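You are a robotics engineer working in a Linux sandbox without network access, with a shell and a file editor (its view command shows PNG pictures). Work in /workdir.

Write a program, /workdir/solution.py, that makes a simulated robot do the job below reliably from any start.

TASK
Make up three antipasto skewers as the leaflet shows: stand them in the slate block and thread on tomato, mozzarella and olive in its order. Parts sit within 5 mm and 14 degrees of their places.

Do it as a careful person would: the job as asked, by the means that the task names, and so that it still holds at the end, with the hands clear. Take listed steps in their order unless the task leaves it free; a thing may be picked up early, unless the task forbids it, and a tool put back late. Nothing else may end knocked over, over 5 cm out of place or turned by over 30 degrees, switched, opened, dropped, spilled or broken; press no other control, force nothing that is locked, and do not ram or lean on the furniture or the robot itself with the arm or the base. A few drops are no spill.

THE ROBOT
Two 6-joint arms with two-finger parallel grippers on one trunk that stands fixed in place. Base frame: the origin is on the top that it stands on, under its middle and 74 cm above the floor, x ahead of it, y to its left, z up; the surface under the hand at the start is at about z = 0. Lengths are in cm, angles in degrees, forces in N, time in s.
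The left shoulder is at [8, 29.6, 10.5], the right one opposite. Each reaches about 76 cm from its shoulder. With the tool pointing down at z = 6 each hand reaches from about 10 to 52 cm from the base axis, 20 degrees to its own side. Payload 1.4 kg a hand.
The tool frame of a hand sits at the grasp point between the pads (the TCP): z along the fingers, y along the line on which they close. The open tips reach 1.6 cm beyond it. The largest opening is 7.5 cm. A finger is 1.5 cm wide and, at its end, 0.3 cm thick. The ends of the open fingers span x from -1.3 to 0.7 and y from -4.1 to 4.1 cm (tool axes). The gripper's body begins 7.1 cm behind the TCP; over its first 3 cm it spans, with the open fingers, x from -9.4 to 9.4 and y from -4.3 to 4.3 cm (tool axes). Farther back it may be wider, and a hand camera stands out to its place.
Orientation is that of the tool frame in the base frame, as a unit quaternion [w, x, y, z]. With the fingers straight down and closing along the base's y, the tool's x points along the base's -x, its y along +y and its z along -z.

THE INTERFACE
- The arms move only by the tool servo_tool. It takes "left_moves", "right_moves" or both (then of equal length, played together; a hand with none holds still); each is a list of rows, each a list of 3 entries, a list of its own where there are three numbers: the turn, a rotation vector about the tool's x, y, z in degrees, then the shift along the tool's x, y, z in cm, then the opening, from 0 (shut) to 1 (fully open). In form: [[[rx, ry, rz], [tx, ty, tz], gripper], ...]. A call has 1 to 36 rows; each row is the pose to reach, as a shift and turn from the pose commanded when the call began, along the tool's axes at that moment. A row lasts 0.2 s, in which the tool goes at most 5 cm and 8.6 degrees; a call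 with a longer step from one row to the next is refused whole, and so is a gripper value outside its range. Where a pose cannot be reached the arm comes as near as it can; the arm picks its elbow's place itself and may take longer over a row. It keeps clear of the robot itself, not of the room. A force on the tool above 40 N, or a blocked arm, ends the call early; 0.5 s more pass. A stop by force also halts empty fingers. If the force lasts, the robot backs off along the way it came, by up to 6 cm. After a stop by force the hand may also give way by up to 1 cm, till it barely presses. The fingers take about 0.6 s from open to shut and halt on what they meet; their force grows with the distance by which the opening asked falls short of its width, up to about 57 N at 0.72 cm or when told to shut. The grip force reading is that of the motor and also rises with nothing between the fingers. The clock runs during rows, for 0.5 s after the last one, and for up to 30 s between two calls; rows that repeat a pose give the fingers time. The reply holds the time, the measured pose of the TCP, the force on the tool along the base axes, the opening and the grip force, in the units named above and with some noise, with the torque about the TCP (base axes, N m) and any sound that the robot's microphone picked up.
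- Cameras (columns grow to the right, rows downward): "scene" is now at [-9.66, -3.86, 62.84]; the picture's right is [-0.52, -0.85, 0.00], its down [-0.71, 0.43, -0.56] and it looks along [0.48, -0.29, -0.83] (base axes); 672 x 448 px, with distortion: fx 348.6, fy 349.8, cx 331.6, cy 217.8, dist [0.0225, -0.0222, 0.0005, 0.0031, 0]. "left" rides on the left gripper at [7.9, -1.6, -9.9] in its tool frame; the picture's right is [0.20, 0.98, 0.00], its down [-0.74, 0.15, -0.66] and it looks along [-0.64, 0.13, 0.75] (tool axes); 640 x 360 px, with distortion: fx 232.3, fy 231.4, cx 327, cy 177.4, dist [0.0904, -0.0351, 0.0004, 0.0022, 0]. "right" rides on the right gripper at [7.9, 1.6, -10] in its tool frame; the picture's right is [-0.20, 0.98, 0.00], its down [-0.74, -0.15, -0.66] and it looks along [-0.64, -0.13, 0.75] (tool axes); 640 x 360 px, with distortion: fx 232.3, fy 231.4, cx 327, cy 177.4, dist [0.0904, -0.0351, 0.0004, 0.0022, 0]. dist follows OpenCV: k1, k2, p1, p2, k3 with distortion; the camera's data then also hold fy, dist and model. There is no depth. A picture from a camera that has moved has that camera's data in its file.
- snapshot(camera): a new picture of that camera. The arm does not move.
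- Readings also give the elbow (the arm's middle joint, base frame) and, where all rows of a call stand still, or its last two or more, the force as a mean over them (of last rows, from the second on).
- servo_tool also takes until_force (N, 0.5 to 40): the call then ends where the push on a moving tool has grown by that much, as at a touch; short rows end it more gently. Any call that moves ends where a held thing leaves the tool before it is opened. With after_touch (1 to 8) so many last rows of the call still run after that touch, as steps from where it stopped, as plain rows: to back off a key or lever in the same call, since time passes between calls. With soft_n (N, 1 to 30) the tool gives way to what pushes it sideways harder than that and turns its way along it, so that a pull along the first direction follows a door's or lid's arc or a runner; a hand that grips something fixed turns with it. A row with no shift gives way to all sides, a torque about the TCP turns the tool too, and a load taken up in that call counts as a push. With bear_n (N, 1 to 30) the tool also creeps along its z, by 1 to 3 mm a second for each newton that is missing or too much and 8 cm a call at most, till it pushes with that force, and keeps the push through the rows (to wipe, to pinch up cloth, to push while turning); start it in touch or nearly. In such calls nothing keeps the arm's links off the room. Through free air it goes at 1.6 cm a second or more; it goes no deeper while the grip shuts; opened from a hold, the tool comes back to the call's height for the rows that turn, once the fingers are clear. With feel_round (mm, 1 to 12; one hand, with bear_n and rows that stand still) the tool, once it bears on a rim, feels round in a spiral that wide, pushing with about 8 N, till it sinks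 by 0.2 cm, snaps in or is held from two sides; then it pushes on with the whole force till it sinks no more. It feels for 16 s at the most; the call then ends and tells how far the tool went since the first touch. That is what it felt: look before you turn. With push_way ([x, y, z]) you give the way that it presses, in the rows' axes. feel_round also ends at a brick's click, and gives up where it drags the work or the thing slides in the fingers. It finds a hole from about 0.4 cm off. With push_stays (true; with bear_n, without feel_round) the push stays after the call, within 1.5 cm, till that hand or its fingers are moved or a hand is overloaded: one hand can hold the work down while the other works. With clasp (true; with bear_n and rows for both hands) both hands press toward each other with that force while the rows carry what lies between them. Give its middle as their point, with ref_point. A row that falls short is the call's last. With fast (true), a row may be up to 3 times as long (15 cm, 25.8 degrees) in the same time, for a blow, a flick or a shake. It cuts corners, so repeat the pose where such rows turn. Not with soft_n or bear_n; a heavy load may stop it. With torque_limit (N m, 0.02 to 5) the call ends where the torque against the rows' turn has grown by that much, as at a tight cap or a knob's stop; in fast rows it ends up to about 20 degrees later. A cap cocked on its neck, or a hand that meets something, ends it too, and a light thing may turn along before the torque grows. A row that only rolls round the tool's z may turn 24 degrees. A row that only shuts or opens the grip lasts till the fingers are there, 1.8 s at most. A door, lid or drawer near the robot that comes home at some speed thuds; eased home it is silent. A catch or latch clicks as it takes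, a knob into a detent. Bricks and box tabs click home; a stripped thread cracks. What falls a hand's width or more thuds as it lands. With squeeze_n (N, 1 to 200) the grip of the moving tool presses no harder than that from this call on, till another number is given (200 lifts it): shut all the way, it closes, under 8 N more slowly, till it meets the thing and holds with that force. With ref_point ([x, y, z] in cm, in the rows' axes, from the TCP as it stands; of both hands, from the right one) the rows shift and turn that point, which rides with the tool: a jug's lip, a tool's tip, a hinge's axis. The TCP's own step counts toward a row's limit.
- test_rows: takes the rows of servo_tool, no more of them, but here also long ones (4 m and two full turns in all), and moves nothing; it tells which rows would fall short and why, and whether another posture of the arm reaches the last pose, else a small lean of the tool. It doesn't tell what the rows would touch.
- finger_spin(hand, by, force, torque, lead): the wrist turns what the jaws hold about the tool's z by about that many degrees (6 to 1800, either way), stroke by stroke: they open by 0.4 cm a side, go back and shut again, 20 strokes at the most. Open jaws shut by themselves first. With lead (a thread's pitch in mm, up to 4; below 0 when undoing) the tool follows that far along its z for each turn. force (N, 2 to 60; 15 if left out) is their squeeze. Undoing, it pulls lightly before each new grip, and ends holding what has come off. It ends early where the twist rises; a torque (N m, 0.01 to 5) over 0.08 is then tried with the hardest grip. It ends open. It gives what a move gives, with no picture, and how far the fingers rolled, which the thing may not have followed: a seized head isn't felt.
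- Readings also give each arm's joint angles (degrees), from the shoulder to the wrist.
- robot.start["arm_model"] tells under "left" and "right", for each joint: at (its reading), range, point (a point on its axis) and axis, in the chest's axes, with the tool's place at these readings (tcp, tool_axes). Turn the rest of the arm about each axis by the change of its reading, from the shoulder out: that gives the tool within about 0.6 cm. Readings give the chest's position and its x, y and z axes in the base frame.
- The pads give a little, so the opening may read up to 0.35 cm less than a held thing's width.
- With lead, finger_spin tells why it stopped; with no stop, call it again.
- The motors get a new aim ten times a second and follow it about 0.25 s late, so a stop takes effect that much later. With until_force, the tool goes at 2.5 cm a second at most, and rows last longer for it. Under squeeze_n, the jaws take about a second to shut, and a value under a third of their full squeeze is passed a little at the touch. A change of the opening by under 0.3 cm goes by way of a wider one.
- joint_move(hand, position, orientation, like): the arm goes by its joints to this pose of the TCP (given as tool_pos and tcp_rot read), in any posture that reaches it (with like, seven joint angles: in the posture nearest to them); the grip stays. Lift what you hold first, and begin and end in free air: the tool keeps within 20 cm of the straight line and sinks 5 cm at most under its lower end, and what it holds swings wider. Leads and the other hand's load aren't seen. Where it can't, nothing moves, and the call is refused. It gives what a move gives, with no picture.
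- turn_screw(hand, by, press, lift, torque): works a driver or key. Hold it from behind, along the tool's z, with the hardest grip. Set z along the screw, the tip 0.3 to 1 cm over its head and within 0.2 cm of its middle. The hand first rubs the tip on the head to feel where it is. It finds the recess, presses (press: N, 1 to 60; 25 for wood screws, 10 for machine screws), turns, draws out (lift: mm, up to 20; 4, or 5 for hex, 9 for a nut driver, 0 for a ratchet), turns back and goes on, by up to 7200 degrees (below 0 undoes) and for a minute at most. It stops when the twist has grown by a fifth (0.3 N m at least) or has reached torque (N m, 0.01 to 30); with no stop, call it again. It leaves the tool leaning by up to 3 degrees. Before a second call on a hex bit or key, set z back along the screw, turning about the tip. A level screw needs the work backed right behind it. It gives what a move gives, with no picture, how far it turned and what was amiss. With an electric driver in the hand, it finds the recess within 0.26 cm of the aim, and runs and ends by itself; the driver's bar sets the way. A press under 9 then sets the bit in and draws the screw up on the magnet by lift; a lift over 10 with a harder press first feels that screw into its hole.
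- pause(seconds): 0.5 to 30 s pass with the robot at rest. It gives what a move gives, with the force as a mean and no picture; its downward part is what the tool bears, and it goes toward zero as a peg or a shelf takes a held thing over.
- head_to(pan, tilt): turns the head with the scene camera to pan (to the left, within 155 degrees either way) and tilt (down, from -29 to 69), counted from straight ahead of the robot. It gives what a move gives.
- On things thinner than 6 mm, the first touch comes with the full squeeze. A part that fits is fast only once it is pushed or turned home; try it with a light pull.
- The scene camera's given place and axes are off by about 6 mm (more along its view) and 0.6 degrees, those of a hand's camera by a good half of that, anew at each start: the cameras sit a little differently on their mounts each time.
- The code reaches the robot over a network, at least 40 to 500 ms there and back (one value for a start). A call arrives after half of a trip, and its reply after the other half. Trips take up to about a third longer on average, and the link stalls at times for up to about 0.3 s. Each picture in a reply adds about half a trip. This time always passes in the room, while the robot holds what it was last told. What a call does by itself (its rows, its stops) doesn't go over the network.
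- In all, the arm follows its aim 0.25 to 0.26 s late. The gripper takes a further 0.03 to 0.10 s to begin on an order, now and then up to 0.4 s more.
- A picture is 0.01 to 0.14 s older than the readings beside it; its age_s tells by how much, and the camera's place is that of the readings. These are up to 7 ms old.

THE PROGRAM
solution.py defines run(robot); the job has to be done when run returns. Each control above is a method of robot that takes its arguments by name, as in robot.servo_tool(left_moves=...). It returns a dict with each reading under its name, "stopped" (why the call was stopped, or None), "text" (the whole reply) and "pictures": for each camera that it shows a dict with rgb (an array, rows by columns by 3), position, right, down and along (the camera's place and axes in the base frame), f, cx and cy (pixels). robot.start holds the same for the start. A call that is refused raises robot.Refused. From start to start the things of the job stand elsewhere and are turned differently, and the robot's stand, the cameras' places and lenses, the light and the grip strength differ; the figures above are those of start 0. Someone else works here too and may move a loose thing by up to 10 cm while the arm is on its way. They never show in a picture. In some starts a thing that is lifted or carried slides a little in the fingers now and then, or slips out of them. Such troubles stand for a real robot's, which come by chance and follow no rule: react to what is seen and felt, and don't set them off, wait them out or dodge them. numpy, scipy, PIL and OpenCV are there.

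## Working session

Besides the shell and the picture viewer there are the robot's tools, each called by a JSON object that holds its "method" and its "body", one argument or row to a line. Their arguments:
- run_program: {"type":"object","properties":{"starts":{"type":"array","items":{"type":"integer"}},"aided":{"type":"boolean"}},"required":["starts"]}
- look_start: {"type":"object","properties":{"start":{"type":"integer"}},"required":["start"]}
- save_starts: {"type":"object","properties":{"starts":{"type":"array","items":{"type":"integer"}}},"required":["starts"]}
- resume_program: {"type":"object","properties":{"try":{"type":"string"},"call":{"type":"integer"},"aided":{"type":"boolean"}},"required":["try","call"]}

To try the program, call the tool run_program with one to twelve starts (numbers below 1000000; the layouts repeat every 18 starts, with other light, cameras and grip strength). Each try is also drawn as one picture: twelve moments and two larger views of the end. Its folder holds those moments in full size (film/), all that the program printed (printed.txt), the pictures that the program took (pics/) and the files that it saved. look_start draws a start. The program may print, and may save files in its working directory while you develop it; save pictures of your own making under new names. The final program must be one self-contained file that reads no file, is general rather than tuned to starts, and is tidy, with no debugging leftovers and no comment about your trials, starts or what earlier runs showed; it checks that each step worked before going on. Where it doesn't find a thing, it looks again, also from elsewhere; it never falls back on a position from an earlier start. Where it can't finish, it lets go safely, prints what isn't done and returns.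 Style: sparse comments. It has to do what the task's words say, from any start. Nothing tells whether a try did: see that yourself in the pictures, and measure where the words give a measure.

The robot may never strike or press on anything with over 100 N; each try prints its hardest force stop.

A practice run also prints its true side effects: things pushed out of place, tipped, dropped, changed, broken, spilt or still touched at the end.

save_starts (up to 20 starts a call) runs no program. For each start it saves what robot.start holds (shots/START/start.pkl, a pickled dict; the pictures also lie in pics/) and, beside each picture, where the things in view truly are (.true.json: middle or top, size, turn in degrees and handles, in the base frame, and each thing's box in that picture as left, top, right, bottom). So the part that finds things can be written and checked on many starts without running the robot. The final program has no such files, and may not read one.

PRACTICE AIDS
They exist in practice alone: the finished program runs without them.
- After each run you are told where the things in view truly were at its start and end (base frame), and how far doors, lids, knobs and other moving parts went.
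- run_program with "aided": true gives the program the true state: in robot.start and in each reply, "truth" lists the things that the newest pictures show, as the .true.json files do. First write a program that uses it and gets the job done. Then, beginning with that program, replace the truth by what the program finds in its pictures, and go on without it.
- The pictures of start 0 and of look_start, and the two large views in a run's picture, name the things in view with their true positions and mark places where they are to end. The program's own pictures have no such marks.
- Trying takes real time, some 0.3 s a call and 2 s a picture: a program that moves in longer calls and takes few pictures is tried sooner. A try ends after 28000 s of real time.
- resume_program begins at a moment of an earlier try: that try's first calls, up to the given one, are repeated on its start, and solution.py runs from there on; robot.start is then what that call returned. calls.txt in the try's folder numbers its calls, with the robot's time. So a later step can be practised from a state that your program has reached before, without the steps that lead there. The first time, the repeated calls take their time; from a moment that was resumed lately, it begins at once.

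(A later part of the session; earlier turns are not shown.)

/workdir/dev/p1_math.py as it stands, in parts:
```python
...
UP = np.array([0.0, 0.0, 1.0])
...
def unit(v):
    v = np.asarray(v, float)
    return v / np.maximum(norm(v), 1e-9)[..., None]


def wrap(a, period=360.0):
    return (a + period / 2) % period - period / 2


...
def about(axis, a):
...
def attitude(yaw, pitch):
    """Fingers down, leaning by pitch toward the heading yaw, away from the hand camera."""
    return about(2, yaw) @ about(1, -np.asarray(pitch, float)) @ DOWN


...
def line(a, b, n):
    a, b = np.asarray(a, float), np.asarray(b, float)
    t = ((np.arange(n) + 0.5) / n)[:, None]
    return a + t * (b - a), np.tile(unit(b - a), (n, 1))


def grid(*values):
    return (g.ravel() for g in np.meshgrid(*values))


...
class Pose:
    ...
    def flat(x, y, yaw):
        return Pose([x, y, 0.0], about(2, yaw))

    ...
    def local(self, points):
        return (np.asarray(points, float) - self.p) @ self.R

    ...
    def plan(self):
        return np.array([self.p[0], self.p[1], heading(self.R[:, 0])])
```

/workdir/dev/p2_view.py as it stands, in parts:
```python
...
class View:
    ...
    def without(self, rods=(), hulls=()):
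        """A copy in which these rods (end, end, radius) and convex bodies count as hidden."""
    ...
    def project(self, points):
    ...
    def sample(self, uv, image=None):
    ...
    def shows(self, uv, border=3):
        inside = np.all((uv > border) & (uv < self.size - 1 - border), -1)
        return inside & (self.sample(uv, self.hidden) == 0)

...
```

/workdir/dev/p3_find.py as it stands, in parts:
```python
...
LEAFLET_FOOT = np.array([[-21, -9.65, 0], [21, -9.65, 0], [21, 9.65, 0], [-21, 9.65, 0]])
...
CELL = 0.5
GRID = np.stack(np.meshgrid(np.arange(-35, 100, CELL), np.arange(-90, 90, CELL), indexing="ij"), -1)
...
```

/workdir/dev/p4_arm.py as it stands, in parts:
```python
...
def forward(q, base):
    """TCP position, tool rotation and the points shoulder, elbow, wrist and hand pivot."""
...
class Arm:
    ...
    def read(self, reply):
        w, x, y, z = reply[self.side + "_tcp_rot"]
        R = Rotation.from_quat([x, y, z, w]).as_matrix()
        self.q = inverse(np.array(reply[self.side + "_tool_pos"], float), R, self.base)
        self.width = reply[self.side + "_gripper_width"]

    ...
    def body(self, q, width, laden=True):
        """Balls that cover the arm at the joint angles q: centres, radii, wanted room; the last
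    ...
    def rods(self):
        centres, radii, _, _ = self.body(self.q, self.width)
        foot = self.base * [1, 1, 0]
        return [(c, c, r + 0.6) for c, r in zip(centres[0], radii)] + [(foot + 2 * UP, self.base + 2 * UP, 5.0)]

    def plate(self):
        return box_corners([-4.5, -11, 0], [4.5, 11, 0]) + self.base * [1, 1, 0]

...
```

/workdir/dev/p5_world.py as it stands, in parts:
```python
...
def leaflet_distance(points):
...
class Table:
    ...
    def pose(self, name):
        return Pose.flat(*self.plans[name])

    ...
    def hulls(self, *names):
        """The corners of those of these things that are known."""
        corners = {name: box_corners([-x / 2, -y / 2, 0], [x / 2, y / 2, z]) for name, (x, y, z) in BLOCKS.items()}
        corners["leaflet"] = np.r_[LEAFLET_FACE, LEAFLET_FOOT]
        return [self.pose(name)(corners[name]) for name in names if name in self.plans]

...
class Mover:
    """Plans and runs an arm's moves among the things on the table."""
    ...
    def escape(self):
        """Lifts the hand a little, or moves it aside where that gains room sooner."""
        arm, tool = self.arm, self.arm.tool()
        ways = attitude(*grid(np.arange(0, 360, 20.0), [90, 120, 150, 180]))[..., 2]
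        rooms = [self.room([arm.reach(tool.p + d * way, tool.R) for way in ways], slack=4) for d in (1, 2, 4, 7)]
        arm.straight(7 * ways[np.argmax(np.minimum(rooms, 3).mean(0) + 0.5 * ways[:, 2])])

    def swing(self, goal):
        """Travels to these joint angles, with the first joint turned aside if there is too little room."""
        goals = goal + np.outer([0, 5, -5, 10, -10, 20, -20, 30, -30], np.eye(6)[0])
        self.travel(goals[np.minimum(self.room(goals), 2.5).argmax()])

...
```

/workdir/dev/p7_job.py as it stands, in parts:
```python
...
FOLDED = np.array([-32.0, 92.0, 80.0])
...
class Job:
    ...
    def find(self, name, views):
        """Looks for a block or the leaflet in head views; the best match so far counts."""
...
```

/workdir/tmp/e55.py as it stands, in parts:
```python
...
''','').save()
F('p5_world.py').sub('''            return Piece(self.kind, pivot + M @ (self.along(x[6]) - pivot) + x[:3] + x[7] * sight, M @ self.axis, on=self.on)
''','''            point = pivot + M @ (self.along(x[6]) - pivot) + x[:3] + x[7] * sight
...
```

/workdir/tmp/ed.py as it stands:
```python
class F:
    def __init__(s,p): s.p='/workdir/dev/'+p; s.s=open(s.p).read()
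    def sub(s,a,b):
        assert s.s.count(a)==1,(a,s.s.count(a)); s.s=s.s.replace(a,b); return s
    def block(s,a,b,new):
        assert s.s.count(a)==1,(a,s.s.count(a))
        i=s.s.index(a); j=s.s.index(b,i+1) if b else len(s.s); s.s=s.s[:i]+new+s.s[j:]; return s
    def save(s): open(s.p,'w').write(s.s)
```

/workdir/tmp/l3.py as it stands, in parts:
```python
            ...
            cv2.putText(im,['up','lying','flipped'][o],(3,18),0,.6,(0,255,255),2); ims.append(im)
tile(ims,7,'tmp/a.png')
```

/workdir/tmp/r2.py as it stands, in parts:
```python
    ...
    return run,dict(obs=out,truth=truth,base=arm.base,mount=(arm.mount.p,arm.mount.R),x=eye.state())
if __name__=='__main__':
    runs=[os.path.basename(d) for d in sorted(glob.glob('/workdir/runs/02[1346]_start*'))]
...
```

```bash
cd /workdir; cat dev/p3_find.py; cat dev/build.py dev/final.py; cat runs/049_start251/pics/002_scene.json
```

```text
# ---------------------------------------------------------------- the things and how to find them

SLATE, HOLDER, BOARD = (23.0, 8.0, 2.7), (16.0, 5.0, 2.2), (18.0, 18.0, 1.2)
BLOCKS = {"slate": SLATE, "holder": HOLDER, "board": BOARD}
COLOURS = {"slate": "slate", "holder": "white", "board": "wood"}
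SLATE_HOLES, HOLDER_HOLES, HOLE_RADIUS = (-7.5, 0.0, 7.5), (-5.5, 0.0, 5.5), 0.745
SLATE_FLOOR, HOLDER_FLOOR = 1.0, 0.6
HANDLE_RADIUS, FOOT_RADIUS, HANDLE_LENGTH, SKEWER_LENGTH = 0.7, 0.62, 3.5, 13.4
LEAFLET_FACE = np.array([[-21, -9.65, 0], [21, -9.65, 0], [21, 5.4, 26.4], [-21, 5.4, 26.4]])
LEAFLET_FOOT = np.array([[-21, -9.65, 0], [21, -9.65, 0], [21, 9.65, 0], [-21, 9.65, 0]])

# Spheroids with cut ends: radius, half axis along the bore, half height.
SHAPES = {"tomato": (1.53, 1.44, 1.29), "mozzarella": (1.495, 1.465, 1.25), "olive": (1.145, 1.6, 1.345)}

# The leaflet's steps 3 to 5: what goes on each skewer along the slate, lowest layer first.
LAYERS = (("tomato", "olive", "tomato"),
          ("mozzarella", "mozzarella", "mozzarella"),
          ("olive", "tomato", "olive"))

CELL = 0.5
GRID = np.stack(np.meshgrid(np.arange(-35, 100, CELL), np.arange(-90, 90, CELL), indexing="ij"), -1)


def colour_map(views, colour, level):
    """Seen from above: 1 where the views show a block of this colour and height, -1 where not, else 0."""
    top, foot = (np.dstack([GRID, np.full(GRID.shape[:2], z)]) for z in (level, 0.3))
    total, count = np.zeros((2,) + GRID.shape[:2], np.float32)
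    for view in views:
        uv = view.project(top)
        seen = view.shows(uv)
        bare = view.sample(view.project(foot), (view.is_["table"] & ~view.is_[colour]).astype(np.float32))
        total += seen * (2 * view.sample(uv, view.is_[colour].astype(np.float32)) * (1 - bare) - 1)
        count += seen
    return total / np.maximum(count, 1)


def find_block(views, size, colour, allowed=None, rim=2.0):
    """The plan (x, y, yaw) of the best rectangle of this colour, and its score, 1 at the most."""
    chart = colour_map(views, colour, size[2])
    if allowed is not None:
        chart[~allowed] = np.minimum(chart[~allowed], 0)
    n = int((np.hypot(*size[:2]) / 2 + rim) / CELL) + 1
    cells = np.stack(np.meshgrid(*[np.arange(-n, n + 1) * CELL] * 2, indexing="ij"), -1)
    best = None, -1.0
    for yaw in np.arange(0, 90 if size[0] == size[1] else 180, 4.0):
        out = (np.abs(cells @ about(2, yaw)[:2, :2]) - np.array(size[:2]) / 2).max(-1)
        inner, outer = out < 0, (out >= 0) & (out < rim)
        kernel = (inner / inner.sum() - outer / outer.sum()).astype(np.float32) / 2
        score = cv2.filter2D(chart, -1, kernel, borderType=cv2.BORDER_CONSTANT)
        k = np.unravel_index(score.argmax(), score.shape)
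        if score[k] > best[1]:
            best = np.r_[GRID[k], yaw], float(score[k])
    return best


def edges_of(name, plan, view):
    """The edges of a block or the leaflet that the view may show, in the thing's own frame."""
    if name == "leaflet":
        return joined([line(a, b, 30) for a, b in zip(LEAFLET_FACE, np.roll(LEAFLET_FACE, -1, 0))])
    parts = [block_edges(BLOCKS[name], Pose.flat(*plan).local(view.pose.p))]
    if name == "slate":
        parts += [ring(np.array([x, 0, SLATE[2]]), HOLE_RADIUS, 16) for x in SLATE_HOLES]
    return joined(parts)


def refine_plan(view, name, plan, spread):
    """The best fit of a thing's edges from starts round a plan."""
    points, tangents = edges_of(name, plan, view)

    def outline(x):
        pose = Pose.flat(*x)
        return view.outline(pose(points), tangents @ pose.R.T)

    fits = []
    for start in Pose.flat(*plan)(1.3 * np.array([[0, 0, 0], [1, 0, 0], [-1, 0, 0], [0, 1, 0], [0, -1, 0]])):
        fits.append(Fit(view, outline, plan, [spread] * 3, (9, 6, 4, 3, 2, 2), np.r_[start[:2], plan[2]]))
        if fits[-1].share > 0.93 or fits[-1].seen < 20:
            break
    return max(fits, key=lambda f: f.merit - f.surprise ** 2)


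def printed(view):
    """1 where the view shows white paper with print on it, else -1."""
    white = view.is_["white"].astype(np.uint8)
    grey = view.rgb.min(2)
    paper = cv2.morphologyEx(grey, cv2.MORPH_CLOSE, np.ones((13, 13)))
    sheet = cv2.morphologyEx(white, cv2.MORPH_CLOSE, np.ones((13, 13))) > 0
    ink = cv2.GaussianBlur(((grey < 0.7 * paper) & sheet).astype(np.float32), (0, 0), 7)
    return cv2.GaussianBlur(2 * sheet * np.clip(ink / 0.04, 0.2, 1).astype(np.float32) - 1, (0, 0), 2)


def leaflet_score(views, images, plans):
    u, v = (g.reshape(-1, 1) for g in np.meshgrid(np.linspace(0.03, 0.97, 11), np.linspace(0.05, 0.95, 7)))
    t = np.linspace(0, 1, 9)[:, None]
    a, b, c, d = LEAFLET_FACE
    face = a + u * (b - a) + v * (d - a)
    down, side = unit(a - d) * 2, np.array([2, 0, 0])
    rim = np.concatenate([a + t * (b - a) + down, a + t * (b - a) + 2 * down, d + t * (c - d) - down,
                          (a + t * (d - a) - side)[3:], (b + t * (c - b) + side)[3:]])
    weights = np.r_[np.full(len(face), 0.6 / len(face)), np.full(len(rim), -0.4 / len(rim))]
    points = np.einsum("nij,mj->nmi", about(2, plans[:, 2]), np.r_[face, rim])
    points[..., :2] += plans[:, None, :2]
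    total, count = np.zeros((2,) + points.shape[:2])
    for view, image in zip(views, images):
        uv = view.project(points)
        seen = view.shows(uv)
        total += seen * view.sample(uv, image)
        count += seen
    return (total / np.maximum(count, 1)) @ weights


def find_leaflet(views):
    """The plan of the leaflet's stand, its face toward the camera, and a score."""
    images = [printed(view) for view in views]
    plans = np.array(list(itertools.product(np.arange(-20, 95, 5.0), np.arange(-80, 81, 5.0),
                                            np.arange(-180, 180, 12.0))))
    plans = plans[np.abs(wrap(heading(plans[:, :2] - views[0].pose.p[:2]) - 90 - plans[:, 2])) < 62]
    plans = plans[np.argsort(-leaflet_score(views, images, plans))[:8]]
    steps = np.array(list(itertools.product((-1, 0, 1), repeat=3))) * [1, 1, 2.5]
    for size in (3, 2, 2, 1, 1, 1, 0.5, 0.5):
        tries = plans[:, None] + size * steps
        score = leaflet_score(views, images, tries.reshape(-1, 3)).reshape(len(plans), -1)
        plans = tries[np.arange(len(plans)), score.argmax(1)]
    return plans[score.max(1).argmax()], float(score.max())


def food_edges(kind, centre, axis, eye, n=36):
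    """Points and tangents of a piece's silhouette."""
    a, c, h = SHAPES[kind]
    sight = unit(centre - eye)
    side = ring(np.zeros(3), 1.0, n, sight)[0]
    lean = np.full((n, 1), a / norm(centre - eye))
    for _ in range(2):
        normal = side * np.sqrt(1 - lean ** 2) - sight * lean
        up = normal @ axis
        flat = normal - up[:, None] * axis
        z = np.clip(c * c * up / np.hypot(a * norm(flat), c * up), -h, h)
        rim = (a * np.sqrt(1 - (z / c) ** 2))[:, None] * unit(flat) + z[:, None] * axis
        lean = np.sum(rim * normal, 1)[:, None] / norm(centre - eye)
    return centre + rim, unit(np.cross(normal, centre + rim - eye))


def handle_edges(foot, axis, eye, sunk=0.0):
    """Points and tangents of a handle's silhouette, but for the part sunk in a hole."""
    side = unit(np.cross(axis, foot - eye))
    front = np.cross(side, axis) * np.sign(np.dot(np.cross(side, axis), eye - foot))
    top = foot + HANDLE_LENGTH * axis
    parts = [line(foot + (sunk + 0.15) * axis + out, top + out, 12) for out in np.outer([-1, 1], HANDLE_RADIUS * side)]
    t = np.radians(np.linspace(-65, 65, 9))[:, None]
    for centre, out, r in [(top, -front, HANDLE_RADIUS)] + [(foot, front, FOOT_RADIUS)] * int(sunk == 0):
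        parts.append((centre + r * (np.cos(t) * out + np.sin(t) * side), np.cos(t) * side - np.sin(t) * out))
    return joined(parts)


def half_height(kind, axis):
    """How far a piece along this axis reaches below its centre, or a skewer below its handle's end."""
    up = np.abs(axis[..., 2])
    flat = np.sqrt(np.maximum(1 - up ** 2, 0))
    if kind == "skewer":
        return HANDLE_RADIUS * flat
    a, c, h = SHAPES[kind]
    z = np.minimum(c * c * up / np.hypot(a * flat, c * up), h)
    return a * np.sqrt(1 - (z / c) ** 2) * flat + z * up


def find_bore(view, piece):
    """The direction in which a piece's bore shows as a dark pit, and that pit's contrast."""
    rim = cv2.convexHull(piece.pixels(view, 1.0).round().astype(np.int32))
    body = cv2.fillConvexPoly(np.zeros_like(view.hidden), rim, 1) * (view.hidden == 0)
    light = view.smooth.max(2) - (piece.kind != "mozzarella") * view.smooth.min(2)
    light = np.log(np.minimum(light, np.percentile(view.sample(piece.pixels(view, 0.5), light), 80)) + 4) * body
    size = 2 * int(0.6 * view.f[0] / max(view.pose.local(piece.point)[2], 8)) + 1
    disc = cv2.getStructuringElement(cv2.MORPH_ELLIPSE, (size, size))
    pits = cv2.morphologyEx(light, cv2.MORPH_BLACKHAT, disc) * body
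    best = unit(view.pose.p - piece.point)
    t = np.linspace(0, 2 * np.pi, 8, endpoint=False)[:, None, None]
    for span, n in ((3.0, 61), (0.08, 9)):
        a, b = across(best)
        x, y = (g.reshape(-1, 1) for g in np.meshgrid(*[np.linspace(-span, span, n)] * 2))
        axes = unit(best + x * a + y * b)[np.hypot(x, y)[:, 0] <= span]
        u = unit(np.cross(axes, a))
        circle = np.cos(t) * u + np.sin(t) * np.cross(axes, u)
        middle = piece.point + (SHAPES[piece.kind][2] - 0.08) * axes
        dark = sum(view.sample(view.project(middle + r * circle), pits).mean(0) for r in (0.1, 0.25)) / 2
        dark *= axes[:, 2] > -0.25
        best = axes[dark.argmax()]
    return best, float(dark.max())


def food_blobs(view, kind, reach):
    """Pixels at the middle of blobs with this food's colour and about its size on the table."""
    mask = view.is_[kind] & (view.hidden == 0)
    holes, _ = ndimage.label(~mask)
    mask |= (np.bincount(holes.ravel()) < 350)[holes]
    depth = cv2.distanceTransform(mask.astype(np.uint8), cv2.DIST_L2, 5)
    depth = cv2.GaussianBlur(depth, (0, 0), 1.0)
    rows, cols = np.nonzero((depth > 1.3) & (depth == cv2.dilate(depth, np.ones((7, 7)))))
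    found = []
    for row, col in sorted(zip(rows, cols), key=lambda k: -depth[k]):
        uv = np.array([col, row], float)
        point = view.pose.local(view.on_level(uv, 1.5))
        radius = view.f[0] * SHAPES[kind][0] / max(point[2], 1)
        fresh = all(norm(uv - other) > 1.3 * radius for other in found)
        if fresh and 0.5 * radius < depth[row, col] + 0.8 < 1.5 * radius and norm(point) < reach:
            found.append(uv)
    return found
import sys,glob
parts=sorted(glob.glob('/workdir/dev/p[0-9]_*.py'))+['/workdir/dev/'+a for a in sys.argv[1:]]
open('/workdir/solution.py','w').write(''.join(open(f).read() for f in parts))
import ast,glob,re,collections
src=''.join(open(f).read() for f in sorted(glob.glob('/workdir/dev/p[0-9]_*.py')))+'\n\ndef run(robot):\n    Job(robot).run()\n'
def dbg(e):
    if isinstance(e,ast.IfExp): e=e.body
    return isinstance(e,ast.Call) and isinstance(e.func,ast.Name) and e.func.id in('note','keep','audit')
drop=set()
for n in ast.walk(ast.parse(src)):
    if isinstance(n,ast.Expr) and dbg(n.value): drop|=set(range(n.lineno,n.end_lineno+1))
out='\n'.join(l for k,l in enumerate(src.split('\n'),1) if k not in drop)
open('/workdir/solution.py','w').write(out)
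tree=ast.parse(out)
print('lines',out.count('\n'),'dropped',len(drop))
for k,l in enumerate(out.split('\n'),1):
    if len(l)>120: print('long',k,len(l),l.strip()[:60])
import builtins
loads=collections.Counter(n.id for n in ast.walk(tree) if isinstance(n,ast.Name) and isinstance(n.ctx,ast.Load))
attrs=collections.Counter(n.attr for n in ast.walk(tree) if isinstance(n,ast.Attribute) and isinstance(n.ctx,ast.Load))
defined=set(dir(builtins))
for n in ast.walk(tree):
    if isinstance(n,ast.Name) and isinstance(n.ctx,ast.Store): defined.add(n.id)
    elif isinstance(n,(ast.FunctionDef,ast.ClassDef)):
        defined.add(n.name)
        if not loads[n.name] and not attrs[n.name] and not n.name.startswith('__'): print('unused def',n.name)
    elif isinstance(n,ast.arg): defined.add(n.arg)
    elif isinstance(n,ast.alias):
        defined.add(n.asname or n.name)
        if not loads[n.asname or n.name]: print('unused import',n.name)
    elif isinstance(n,ast.ExceptHandler) and n.name: defined.add(n.name)
    elif isinstance(n,ast.Attribute) and isinstance(n.ctx,ast.Store) and not attrs[n.attr]: print('unused attr',n.attr,n.lineno)
print('undefined',[n for n in loads if n not in defined])
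for n in tree.body:
    if isinstance(n,ast.Assign):
        for t in ast.walk(n):
            if isinstance(t,ast.Name) and isinstance(t.ctx,ast.Store) and not loads[t.id]: print('unused global',t.id)
for f in ast.walk(tree):
    if isinstance(f,ast.FunctionDef):
        L={n.id for n in ast.walk(f) if isinstance(n,ast.Name) and isinstance(n.ctx,ast.Load)}
        S={n.id for n in ast.walk(f) if isinstance(n,ast.Name) and isinstance(n.ctx,ast.Store)}|{a.arg for a in f.args.args}
        u=S-L-{'_','self'}
        if u: print('unused local',f.name,u)
{"position": [-11.08, -5.88, 63.12], "right": [-0.7667, -0.642, 0.0], "down": [-0.519, 0.6198, -0.5886], "along": [0.3779, -0.4513, -0.8084], "f": 321.8, "cx": 331.6, "cy": 217.8, "fy": 322.9, "dist": [0.0225, -0.0222, 0.0005, 0.0031, 0], "model": "radial", "age_s": 0.027}
```

```bash
cd /workdir; cat > tmp/wall.py <<'E'
import sys,glob,json,pickle,os
sys.path.insert(0,'tmp')
src=''.join(open(f).read() for f in sorted(glob.glob('dev/p[0-9]_*.py')))
note=keep=audit=lambda *a,**k:None
exec(src)
from PIL import Image
def load(p):
    d=json.load(open(p[:-4]+'.json')); d['rgb']=np.array(Image.open(p).convert('RGB')); return View(d)
class Fake:
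    Refused=RuntimeError
    def __init__(s,start): s.start=start
def simulate(start, views):
    rob=Fake(start); arms=[Arm(rob,s) for s in('left','right')]; table=Table()
    post = [(np.zeros(3), 3 * UP, 6.5), (np.zeros(3), np.array([-9.0, 0, 40]), 3.0)]
    views=[v.without([r for a in arms for r in a.rods()]+post,[a.plate() for a in arms]) for v in views]
    job=Job.__new__(Job); job.table=table; job.proof={}
    job.find('leaflet',views)
    if 'find_wall' in globals() and 'leaflet' in table.plans: table.wall=find_wall([v.without(hulls=table.hulls('leaflet')) for v in views], table.pose('leaflet'))
    paths=[]
    for arm,other in itertools.permutations(arms):
        P=[arm.q.copy()]
        def play(path,opening=None,arm=arm,P=P,**o):
            P+=list(path); arm.q=np.array(path[-1]); arm.aim=Pose(*forward(arm.q,arm.base)[:2])
        arm.play=play
        m=Mover(arm,other,table); m.escape(); n=len(P)
        try: m.swing(np.r_[arm.q[0],FOLDED,arm.q[4:]])
        except Setback as e: print('SETBACK',e)
        paths.append((arm,np.array(P),n))
    return table,views,paths
def ortho(views):
    top=np.dstack([GRID,np.zeros(GRID.shape[:2])]); img=np.zeros(GRID.shape[:2]+(3,))
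    for v in views:
        uv=v.project(top); seen=v.shows(uv); img[seen]=v.sample(uv,v.rgb)[seen]
    return img.astype(np.uint8).copy()
def px(p): return (int((p[1]+90)/CELL),int((p[0]+35)/CELL))
if __name__=='__main__':
    tiles=[]
    for s in map(int,sys.argv[1:]):
        runs=[r for r in sorted(glob.glob('runs/*_start%d'%s)) if os.path.exists(r+'/pics/006_scene.png')]
        if not runs or not os.path.exists('shots/%d/start.pkl'%s): print('none',s); continue
        views=[load(runs[-1]+'/pics/%03d_scene.png'%k) for k in (2,4,6)]
        start=pickle.load(open('shots/%d/start.pkl'%s,'rb'))
        table,views,paths=simulate(start,views)
        img=ortho(views)
        for arm,P,n in paths:
            c,r,_,_=arm.body(P,7.5)
            for k in range(len(P)):
                for b,rr in list(zip(c[k],r))[::3]:
                    cv2.circle(img,px(b),max(int(rr/CELL),1),(255,255,0) if k==0 else (255,128,0) if k<n else (0,200,255),1) if k in(0,n-1) or k>=n and k%3==0 else None
        if 'leaflet' in table.plans: cv2.polylines(img,[np.array([px(p) for p in table.pose('leaflet')(LEAFLET_FOOT)])],True,(0,255,0),1)
        if getattr(table,'wall',None) is not None: cv2.line(img,px(table.wall([-150,0,0])),px(table.wall([150,0,0])),(255,0,255),1)
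        img=img[::-1,::-1].copy(); cv2.putText(img,'%d (%d)'%(s,s%18),(4,14),0,0.5,(255,255,255),1); tiles.append(img)
    while len(tiles)%4: tiles.append(tiles[0]*0)
    Image.fromarray(np.vstack([np.hstack(tiles[k:k+4]) for k in range(0,len(tiles),4)])).save('tmp/a.png')
E
for s in $(seq 108 126) 128 129 130 131 132 133 136 138 139 140; do ls -d runs/*_start$s | tail -1; done | tr '\n' ' '; head -8 runs/040_start118/calls.txt
```

```text
runs/038_start108 runs/024_start109 runs/040_start110 runs/038_start111 runs/023_start112 runs/040_start113 runs/021_start114 runs/040_start115 runs/040_start116 runs/024_start117 runs/040_start118 runs/024_start119 runs/021_start120 runs/024_start121 runs/040_start122 runs/024_start123 runs/024_start124 runs/024_start125 runs/032_start126 runs/033_start128 runs/032_start129 runs/032_start130 runs/024_start131 runs/032_start132 runs/031_start133 runs/032_start136 runs/032_start138 runs/032_start139 runs/032_start140 1 1.9 s head_to
2 2.5 s snapshot
3 4.8 s head_to
4 5.3 s snapshot
5 7.6 s head_to
6 8.0 s snapshot
7 11.3 s servo_tool
8 13.6 s servo_tool
```

{"method": "save_starts", "body": {
  "starts": [216,217,218,219,220,221,222,223,224,225,226,227,228,229,230,231,232,233,251,269]
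}}

```text
shots/216: start.pkl, pics/000_scene.true.json, pics/000_right.true.json, pics/000_left.true.json
shots/217: start.pkl, pics/000_scene.true.json, pics/000_right.true.json, pics/000_left.true.json
shots/218: start.pkl, pics/000_scene.true.json, pics/000_right.true.json, pics/000_left.true.json
shots/219: start.pkl, pics/000_scene.true.json, pics/000_right.true.json, pics/000_left.true.json
shots/220: start.pkl, pics/000_scene.true.json, pics/000_right.true.json, pics/000_left.true.json
shots/221: start.pkl, pics/000_scene.true.json, pics/000_right.true.json, pics/000_left.true.json
shots/222: start.pkl, pics/000_scene.true.json, pics/000_right.true.json, pics/000_left.true.json
shots/223: start.pkl, pics/000_scene.true.json, pics/000_right.true.json, pics/000_left.true.json
shots/224: start.pkl, pics/000_scene.true.json, pics/000_right.true.json, pics/000_left.true.json
shots/225: start.pkl, pics/000_scene.true.json, pics/000_right.true.json, pics/000_left.true.json
shots/226: start.pkl, pics/000_scene.true.json, pics/000_right.true.json, pics/000_left.true.json
shots/227: start.pkl, pics/000_scene.true.json, pics/000_right.true.json, pics/000_left.true.json
shots/228: start.pkl, pics/000_scene.true.json, pics/000_right.true.json, pics/000_left.true.json
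shots/229: start.pkl, pics/000_scene.true.json, pics/000_right.true.json, pics/000_left.true.json
shots/230: start.pkl, pics/000_scene.true.json, pics/000_right.true.json, pics/000_left.true.json
shots/231: start.pkl, pics/000_scene.true.json, pics/000_right.true.json, pics/000_left.true.json
shots/232: start.pkl, pics/000_scene.true.json, pics/000_right.true.json, pics/000_left.true.json
shots/233: start.pkl, pics/000_scene.true.json, pics/000_right.true.json, pics/000_left.true.json
shots/251: start.pkl, pics/000_scene.true.json, pics/000_right.true.json, pics/000_left.true.json
shots/269: start.pkl, pics/000_scene.true.json, pics/000_right.true.json, pics/000_left.true.json
```

```bash
cd /workdir; time python3 tmp/wall.py $(seq 216 233) 251 269
```

```text
real	0m36.796s
user	0m36.982s
sys	0m2.332s
```

View /workdir/tmp/a.png

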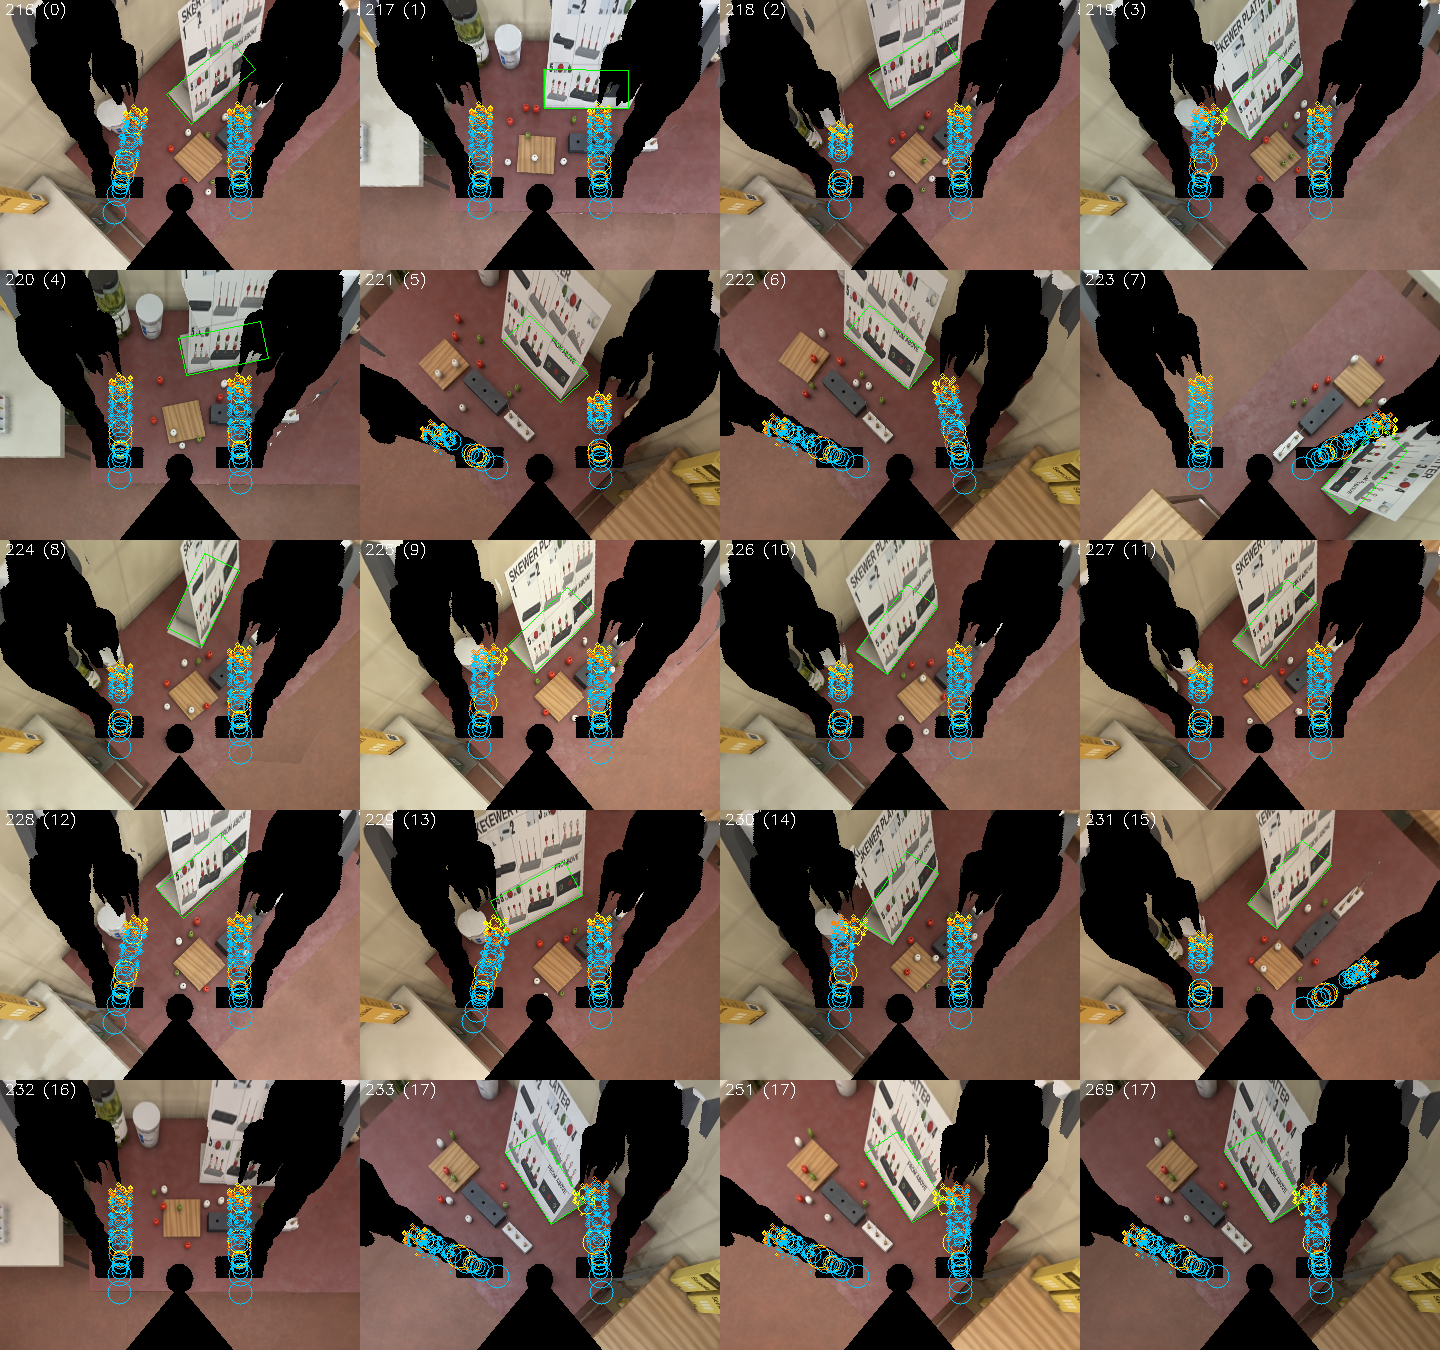

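```bash
cd /workdir; cat > tmp/wall2.py <<'E'
import sys; sys.path.insert(0,'tmp')
from wall import *
def truth(s):
    t=json.load(open('shots/%d/pics/000_scene.true.json'%s)); t=t['things'] if isinstance(t,dict) else t
    return {x['name']:x for x in t}
def true_wall(s):
    run=[r for r in sorted(glob.glob('runs/*_start%d'%s))][-1]
    views=[load(p) for p in sorted(glob.glob(run+'/pics/*_scene.png'))[:9]]
    T=truth(s); yaw=T['slate block']['yaw'] if 'slate block' in T else T['beech board']['yaw']
    lf=T['leaflet']; ly=lf['yaw']
    c=np.r_[lf['centre'][:2],0]
    n=about(2,ly)[:,1]; ly=ly if n@(c-[-10,0,0])>0 else ly+180
    yaw=ly+wrap(yaw-ly,90)
    F=Pose.flat(c[0],c[1],yaw)
    xs,ys=np.arange(-90,90,1.0),np.arange(0,60,0.25)
    P=F(np.stack([*np.meshgrid(xs,ys),np.zeros((len(ys),len(xs)))],-1))
    tab=np.zeros(P.shape[:2]); wal=tab.copy()
    for v in views:
        uv=v.project(P); seen=v.shows(uv); rgb=v.sample(uv,v.rgb)
        tab+=seen*v.sample(uv,v.is_['table'].astype(np.float32))
        wal+=seen*((rgb[...,1]>110)&(rgb[...,0]-rgb[...,2]>15)&(rgb[...,0]<1.25*rgb[...,1]))
    tab,wal=tab>0.5,wal>0.5
    sc=(tab[:-8]&wal[8:]&~tab[8:]).sum(1)
    k=np.convolve(sc,np.ones(7),'same').argmax()
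    return Pose.flat(*F([0,ys[k+4],0])[:2],yaw), ys[k+4], wrap(ly-yaw), sc[k], T
if __name__=='__main__':
  for s in map(int,sys.argv[1:]):
    W,d,rel,sc,T=true_wall(s)
    run=[r for r in sorted(glob.glob('runs/*_start%d'%s))][-1]
    views=[load(run+'/pics/%03d_scene.png'%k) for k in (2,4,6)]
    table,views,paths=simulate(pickle.load(open('shots/%d/start.pkl'%s,'rb')),views)
    out=[]
    lf=T['leaflet']; TL=Pose.flat(*lf['centre'][:2],W.plan()[2]+rel)
    for arm,P,n in paths:
        c,r,_,_=arm.body(P,7.5)
        gap=(-W.local(c)[...,1]-r).min(1)
        lg=(leaflet_distance(TL.local(c))-r).min(1)
        out.append('%s tcp %s wall start %.1f esc %.1f swing %.1f end %.1f | leaf %.1f %.1f %.1f'%(arm.side[0],np.round(forward(P[0],arm.base)[0]),gap[0],gap[:n].min(),gap[n:].min(),gap[-1],lg[0],lg[:n].min(),lg[n:].min()))
    w=getattr(table,'wall',None)
    print(s,s%18,'behind leaflet %.1f rel %.0f sc %d'%(d,rel,sc), 'slate %.1f'%-W.local(T['slate block']['centre'])[1] if 'slate block' in T else '', '' if w is None else 'FOUND err %.1f %.1f'%(W.local(w.p)[1],wrap(w.plan()[2]-W.plan()[2])))
    for o in out: print('      ',o)
E
python3 tmp/wall2.py $(seq 216 233) 251 269
```

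```text
216 0 behind leaflet 26.5 rel -4 sc 50 slate 51.5 
       l tcp [39. 22. 13.] wall start 4.5 esc 4.5 swing 6.8 end 16.5 | leaf 11.7 11.7 14.9
       r tcp [ 40. -29.  12.] wall start 40.2 esc 40.2 swing 42.9 end 56.3 | leaf 12.6 12.6 20.4
217 1 behind leaflet 25.2 rel 0 sc 38 slate 53.2 
       l tcp [40. 29. 12.] wall start 30.4 esc 30.4 swing 33.9 end 52.8 | leaf 25.5 25.5 28.7
       r tcp [ 40. -29.  12.] wall start 30.2 esc 30.2 swing 34.1 end 52.8 | leaf 5.1 5.1 13.7
218 2 behind leaflet 19.5 rel -11 sc 36 slate 53.7 
       l tcp [31. 30. 12.] wall start 7.1 esc 7.1 swing 8.9 end 16.3 | leaf 19.5 19.5 23.3
       r tcp [ 40. -30.  12.] wall start 42.5 esc 42.5 swing 45.1 end 58.5 | leaf 20.2 20.2 28.3
219 3 behind leaflet 23.2 rel 6 sc 39 slate 52.9 
       l tcp [39. 22. 13.] wall start 5.9 esc 1.1 swing 2.6 end 15.9 | leaf -1.4 -1.4 5.3
       r tcp [ 40. -30.  12.] wall start 41.7 esc 41.7 swing 44.3 end 57.6 | leaf 17.7 17.7 24.8
220 4 behind leaflet 18.5 rel 12 sc 41 slate 52.5 
       l tcp [40. 29. 12.] wall start 29.8 esc 29.8 swing 33.5 end 52.1 | leaf 25.5 25.5 28.5
       r tcp [ 40. -29.  12.] wall start 29.7 esc 29.7 swing 34.1 end 52.1 | leaf 11.0 11.0 20.3
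221 5 behind leaflet 20.5 rel -1 sc 23 slate 54.2 
       l tcp [16. 54. 12.] wall start 72.4 esc 72.0 swing 68.4 end 68.4 | leaf 45.6 45.5 44.2
       r tcp [ 31. -30.  13.] wall start 7.6 esc 7.6 swing 9.7 end 16.8 | leaf 5.6 5.6 8.6
222 6 behind leaflet 20.2 rel 5 sc 24 slate 52.4 
       l tcp [19. 63. 11.] wall start 73.0 esc 72.9 swing 65.8 end 65.8 | leaf 46.0 46.0 44.5
       r tcp [ 39. -22.  12.] wall start 5.3 esc 5.3 swing 8.4 end 17.2 | leaf 4.1 4.1 10.4
223 7 behind leaflet 18.5 rel 3 sc 9 slate 53.3 
       l tcp [40. 29. 12.] wall start 79.4 esc 78.9 swing 65.6 end 65.6 | leaf 59.2 59.1 57.8
       r tcp [ 19. -63.  12.] wall start 17.1 esc 17.1 swing 21.1 end 24.5 | leaf 0.0 0.0 4.9
224 8 behind leaflet 20.5 rel 19 sc 68 slate 53.7 
       l tcp [31. 29. 12.] wall start 7.2 esc 7.2 swing 9.1 end 16.4 | leaf 25.3 25.3 27.7
       r tcp [ 39. -30.  13.] wall start 42.7 esc 42.7 swing 45.7 end 58.5 | leaf 17.1 17.1 23.0
225 9 behind leaflet 25.0 rel 0 sc 52 slate 53.0 
       l tcp [39. 22. 13.] wall start 6.0 esc 1.5 swing 3.0 end 16.0 | leaf 2.0 2.0 8.9
       r tcp [ 39. -30.  13.] wall start 42.0 esc 42.0 swing 45.0 end 57.8 | leaf 15.7 15.7 23.6
226 10 behind leaflet 18.8 rel 9 sc 52 slate 53.0 
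       l tcp [31. 29. 12.] wall start 6.4 esc 6.4 swing 8.1 end 15.6 | leaf 4.6 4.6 7.0
       r tcp [ 40. -29.  12.] wall start 41.7 esc 41.7 swing 44.3 end 57.7 | leaf 22.1 22.1 28.9
227 11 behind leaflet 22.8 rel 4 sc 46 slate 52.2 
       l tcp [31. 30. 12.] wall start 5.7 esc 5.7 swing 7.6 end 14.8 | leaf 14.2 14.2 16.1
       r tcp [ 40. -29.  12.] wall start 41.0 esc 41.0 swing 43.6 end 57.0 | leaf 16.7 16.7 23.9
228 12 behind leaflet 19.5 rel -3 sc 55 slate 53.1 
       l tcp [39. 22. 13.] wall start 6.1 esc 6.1 swing 8.3 end 18.1 | leaf 9.9 9.9 14.2
       r tcp [ 40. -30.  12.] wall start 41.8 esc 41.8 swing 44.4 end 57.8 | leaf 20.0 20.0 27.8
229 13 behind leaflet 16.0 rel -17 sc 35 slate 50.7 
       l tcp [39. 22. 15.] wall start 3.8 esc 3.8 swing 9.1 end 16.4 | leaf 1.0 1.0 12.2
       r tcp [ 40. -30.  12.] wall start 39.6 esc 39.6 swing 42.2 end 55.5 | leaf 17.0 17.0 25.3
230 14 behind leaflet 20.5 rel 12 sc 18 slate 52.7 
       l tcp [38. 22. 14.] wall start 5.9 esc 1.6 swing 3.1 end 15.7 | leaf -0.7 -0.7 6.3
       r tcp [ 40. -29.  12.] wall start 41.3 esc 41.3 swing 44.0 end 57.5 | leaf 20.5 20.5 26.9Traceback (most recent call last):
  File "/workdir/tmp/wall2.py", line 28, in <module>
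    W,d,rel,sc,T=true_wall(s)
                 ~~~~~~~~~^^^
  File "/workdir/tmp/wall2.py", line 10, in true_wall
    lf=T['leaflet']; ly=lf['yaw']
       ~^^^^^^^^^^^
KeyError: 'leaflet'
```

```bash
cd /workdir; python3 tmp/wall2.py 232 233 251 269; grep -n "servo_tool\|joint" runs/047_start{233,251,269}/calls.txt | head -5;  for s in 233 251 269; do head -13 runs/047_start$s/calls.txt | tail -7 | tr '\n' ';'; echo; done; python3 - <<'E'
import pickle
d=pickle.load(open('/workdir/shots/251/start.pkl','rb')); print(d['text'][:1500]); print(d['arm_model']['right'])
E
```

```text
232 16 behind leaflet 25.2 rel -2 sc 38 slate 54.0 
       l tcp [40. 30. 13.] wall start 31.4 esc 31.4 swing 35.5 end 53.7 | leaf 34.4 34.4 37.6
       r tcp [ 39. -29.  13.] wall start 31.3 esc 31.3 swing 35.8 end 53.7 | leaf 6.2 6.2 15.4
233 17 behind leaflet 10.8 rel -12 sc 6 slate 41.6 
       l tcp [19. 63. 11.] wall start 62.2 esc 62.1 swing 55.0 end 55.0 | leaf 41.8 41.7 38.9
       r tcp [ 39. -22.  12.] wall start -5.5 esc -12.2 swing -11.1 end 4.6 | leaf -2.0 -2.0 3.7
251 17 behind leaflet 22.5 rel -12 sc 50 slate 53.3 
       l tcp [19. 63. 11.] wall start 74.0 esc 73.8 swing 66.8 end 66.8 | leaf 41.8 41.7 38.9
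       r tcp [ 39. -22.  12.] wall start 6.2 esc 0.5 swing 1.7 end 16.1 | leaf -2.0 -2.0 4.0
269 17 behind leaflet 10.2 rel -12 sc 11 slate 41.1 
       l tcp [19. 63. 11.] wall start 61.7 esc 61.6 swing 54.5 end 54.5 | leaf 41.8 41.7 38.9
       r tcp [ 39. -22.  12.] wall start -6.0 esc -11.5 swing -10.1 end 4.3 | leaf -2.0 -2.0 3.3
runs/047_start233/calls.txt:7:7 10.6 s servo_tool
runs/047_start233/calls.txt:8:8 13.2 s servo_tool
runs/047_start233/calls.txt:9:9 15.3 s servo_tool
runs/047_start233/calls.txt:10:10 16.3 s joint_move
runs/047_start233/calls.txt:11:11 20.4 s servo_tool
7 10.6 s servo_tool;8 13.2 s servo_tool;9 15.3 s servo_tool;10 16.3 s joint_move;11 20.4 s servo_tool;12 21.7 s head_to;13 22.1 s snapshot;
7 9.1 s servo_tool;8 11.6 s servo_tool;9 13.5 s servo_tool;10 16.1 s servo_tool;11 17.3 s head_to;12 17.4 s snapshot;13 19.3 s head_to;
7 11.4 s servo_tool;8 14.1 s servo_tool;9 16.1 s servo_tool;10 19.1 s servo_tool;11 20.5 s head_to;12 20.9 s snapshot;13 23.1 s head_to;
t: 0.0
left_tool_pos: [19.03, 63.03, 11.36]
left_tcp_rot: [0.002, -0.004, 1.0, 0.006]
left_wrist_force: [0.6, 0.2, -0.5]
left_ft_torque: [0.01, 0.02, 0.0]
left_gripper_width: 7.51
left_grip_force: 0.1
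left_joint angles: [-62.1, 21.9, 0.0, 80.9, 76.5, 90.1, -61.8]
left_elbow: [11.64, 40.6, 35.12]
right_tool_pos: [38.95, -21.95, 12.26]
right_tcp_rot: [-0.006, 0.008, 1.0, 0.004]
right_wrist_force: [-0.8, -0.2, -1.1]
right_ft_torque: [0.03, 0.01, 0.0]
right_gripper_width: 7.51
right_grip_force: 0.0
right_joint angles: [11.8, 25.3, 0.0, 74.2, 81.0, 89.3, 12.8]
right_elbow: [18.9, -27.32, 34.19]
chest position: [-0.02, -0.03, 10.49]
chest axes: [[1.0, 0.0, 0.0], [0.0, 1.0, 0.0], [0.0, 0.0, 1.0]]
head pan, tilt: [27.6, 45.8]
{'at': [11.81, 25.31, 0.0, 74.25, 81.03, 89.33, 12.76], 'range': [[-148.0, 173.0], [-88.0, 118.0], [0.0, 0.0], [2.0, 175.0], [-88.0, 88.0], [2.0, 178.0], [-118.0, 118.0]], 'point': [[6.0, -30.0, -4.09], [7.96, -29.59, 0.0], [7.96, -29.59, 0.0], [19.0, -27.28, 23.87], [43.63, -22.13, 25.72], [47.42, -21.34, 18.28], [43.51, -22.12, 14.79]], 'axis': [[0.0, 0.0, 1.0], [-0.2047, 0.9788, 0.0], [0.0, 0.0, 0.0], [-0.2047, 0.9788, 0.0], [-0.2047, 0.9788, 0.0], [-0.9788, -0.2047, 0.0103], [-0.0124, 0.0093, -0.9999]], 'slides': [False, False, False, False, False, False, False], 'tcp': [38.95, -21.92, 1.75], 'tool_axes': [[-0.9998, 0.0165, 0.0126], [0.0167, 0.9998, 0.0091], [-0.0124, 0.0093, -0.9999]]}
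```

```bash
cd /workdir; export PYTHONPATH=$PYTHONPATH:tmp; cat > tmp/x.py <<'E'
from ed import F
f=F('p5_world.py')
f.sub('''        """Lifts the hand a little, or moves it aside where that gains room sooner."""
        arm, tool = self.arm, self.arm.tool()
        ways = attitude(*grid(np.arange(0, 360, 20.0), [90, 120, 150, 180]))[..., 2]
''','''        """Lifts the hand a little, or moves it aside where that gains room sooner. A wall may be near,
        so it goes neither outward nor farther behind the leaflet."""
        arm, tool = self.arm, self.arm.tool()
        ways = attitude(*grid(np.arange(0, 360, 10.0), [90, 120, 150, 180]))[..., 2]
        ways = ways[ways @ unit((tool.p - arm.base) * [1, 1, 0]) < 0.01]
        if "leaflet" in self.table.plans:
            ways = ways[ways @ self.table.pose("leaflet").R[:, 1] < 0.01]
''').save()
E
python3 tmp/x.py; sed -i 's/sc=(tab\[:-8\]&wal\[8:\]&~tab\[8:\]).sum(1)/sc=(tab[:-8]\&wal[8:]\&~tab[8:]).sum(1)/' tmp/wall2.py
python3 - <<'E'
import re
s=open('/workdir/tmp/wall2.py').read()
s=s.replace("    return Pose.flat(*F([0,ys[k+4],0])[:2],yaw), ys[k+4]","    if 'slate block' in T: k=int(np.abs(ys-(F.local(T['slate block']['centre'])[1]+53)).argmin())-4\n    return Pose.flat(*F([0,ys[k+4],0])[:2],yaw), ys[k+4]")
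open('/workdir/tmp/wall2.py','w').write(s)
E
python3 tmp/wall2.py 216 217 218 219 221 222 223 225 226 229 230 232 233 251 269
```

```text
216 0 behind leaflet 28.0 rel -4 sc 0 slate 53.0 
       l tcp [39. 22. 13.] wall start 6.0 esc 6.0 swing 8.3 end 18.0 | leaf 11.7 11.7 14.9
       r tcp [ 40. -29.  12.] wall start 41.7 esc 41.7 swing 44.4 end 57.8 | leaf 12.6 12.6 20.4
217 1 behind leaflet 25.0 rel 0 sc 35 slate 52.9 
       l tcp [40. 29. 12.] wall start 30.2 esc 30.2 swing 33.7 end 52.5 | leaf 25.5 25.5 28.7
       r tcp [ 40. -29.  12.] wall start 30.0 esc 30.0 swing 33.9 end 52.5 | leaf 5.1 5.1 13.7
218 2 behind leaflet 18.8 rel -11 sc 31 slate 53.0 
       l tcp [31. 30. 12.] wall start 6.4 esc 6.4 swing 8.1 end 15.6 | leaf 19.5 19.5 23.3
       r tcp [ 40. -30.  12.] wall start 41.7 esc 41.7 swing 44.4 end 57.7 | leaf 20.2 20.2 28.3
219 3 behind leaflet 23.2 rel 6 sc 39 slate 52.9 
       l tcp [39. 22. 13.] wall start 5.9 esc 5.9 swing 8.6 end 17.1 | leaf -1.4 -1.4 2.8
       r tcp [ 40. -30.  12.] wall start 41.7 esc 41.7 swing 44.3 end 57.6 | leaf 17.7 17.7 24.8
221 5 behind leaflet 19.2 rel -1 sc 11 slate 53.0 
       l tcp [16. 54. 12.] wall start 71.1 esc 70.7 swing 67.1 end 67.1 | leaf 45.6 45.5 44.2
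       r tcp [ 31. -30.  13.] wall start 6.4 esc 6.4 swing 8.4 end 15.6 | leaf 5.6 5.6 8.6
222 6 behind leaflet 20.8 rel 5 sc 24 slate 52.9 
       l tcp [19. 63. 11.] wall start 73.5 esc 73.4 swing 66.3 end 66.3 | leaf 46.0 46.0 44.5
       r tcp [ 39. -22.  12.] wall start 5.8 esc 5.8 swing 9.4 end 17.9 | leaf 4.1 4.1 10.3
223 7 behind leaflet 18.2 rel 3 sc 0 slate 53.0 
       l tcp [40. 29. 12.] wall start 79.1 esc 78.6 swing 65.3 end 65.3 | leaf 59.2 59.1 57.8
       r tcp [ 19. -63.  12.] wall start 16.8 esc 16.8 swing 20.9 end 24.2 | leaf 0.0 0.0 4.9
225 9 behind leaflet 25.0 rel 0 sc 52 slate 53.0 
       l tcp [39. 22. 13.] wall start 6.0 esc 6.0 swing 7.9 end 16.9 | leaf 2.0 2.0 7.8
       r tcp [ 39. -30.  13.] wall start 42.0 esc 42.0 swing 45.0 end 57.8 | leaf 15.7 15.7 23.6
226 10 behind leaflet 18.8 rel 9 sc 52 slate 53.0 
       l tcp [31. 29. 12.] wall start 6.4 esc 6.4 swing 8.1 end 15.6 | leaf 4.6 4.6 7.0
       r tcp [ 40. -29.  12.] wall start 41.7 esc 41.7 swing 44.3 end 57.7 | leaf 22.1 22.1 28.9
229 13 behind leaflet 18.2 rel -17 sc 10 slate 53.0 
       l tcp [39. 22. 15.] wall start 6.0 esc 6.0 swing 11.0 end 18.4 | leaf 1.0 1.0 12.3
       r tcp [ 40. -30.  12.] wall start 41.8 esc 41.8 swing 44.4 end 57.7 | leaf 17.0 17.0 25.3
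230 14 behind leaflet 20.8 rel 12 sc 25 slate 53.0 
       l tcp [38. 22. 14.] wall start 6.2 esc 6.2 swing 9.3 end 17.2 | leaf -0.7 -0.7 4.1
       r tcp [ 40. -29.  12.] wall start 41.6 esc 41.6 swing 44.2 end 57.7 | leaf 20.5 20.5 26.9
232 16 behind leaflet 24.2 rel -2 sc 11 slate 53.0 
       l tcp [40. 30. 13.] wall start 30.4 esc 30.4 swing 34.5 end 52.7 | leaf 34.4 34.4 37.6
       r tcp [ 39. -29.  13.] wall start 30.3 esc 30.3 swing 34.8 end 52.7 | leaf 6.2 6.2 15.4
233 17 behind leaflet 22.2 rel -12 sc 3 slate 53.1 
       l tcp [19. 63. 11.] wall start 73.7 esc 73.6 swing 66.5 end 66.5 | leaf 41.8 41.7 38.9
       r tcp [ 39. -22.  12.] wall start 6.0 esc 6.0 swing 8.6 end 17.2 | leaf -2.0 -2.1 0.4
251 17 behind leaflet 22.2 rel -12 sc 43 slate 53.1 
       l tcp [19. 63. 11.] wall start 73.7 esc 73.6 swing 66.5 end 66.5 | leaf 41.8 41.7 38.9
       r tcp [ 39. -22.  12.] wall start 6.0 esc 6.0 swing 8.5 end 17.2 | leaf -2.0 -2.1 0.5
269 17 behind leaflet 22.2 rel -12 sc 2 slate 53.1 
       l tcp [19. 63. 11.] wall start 73.7 esc 73.6 swing 66.5 end 66.5 | leaf 41.8 41.7 38.9
       r tcp [ 39. -22.  12.] wall start 6.0 esc 6.0 swing 8.5 end 17.2 | leaf -2.0 -2.1 0.5
```

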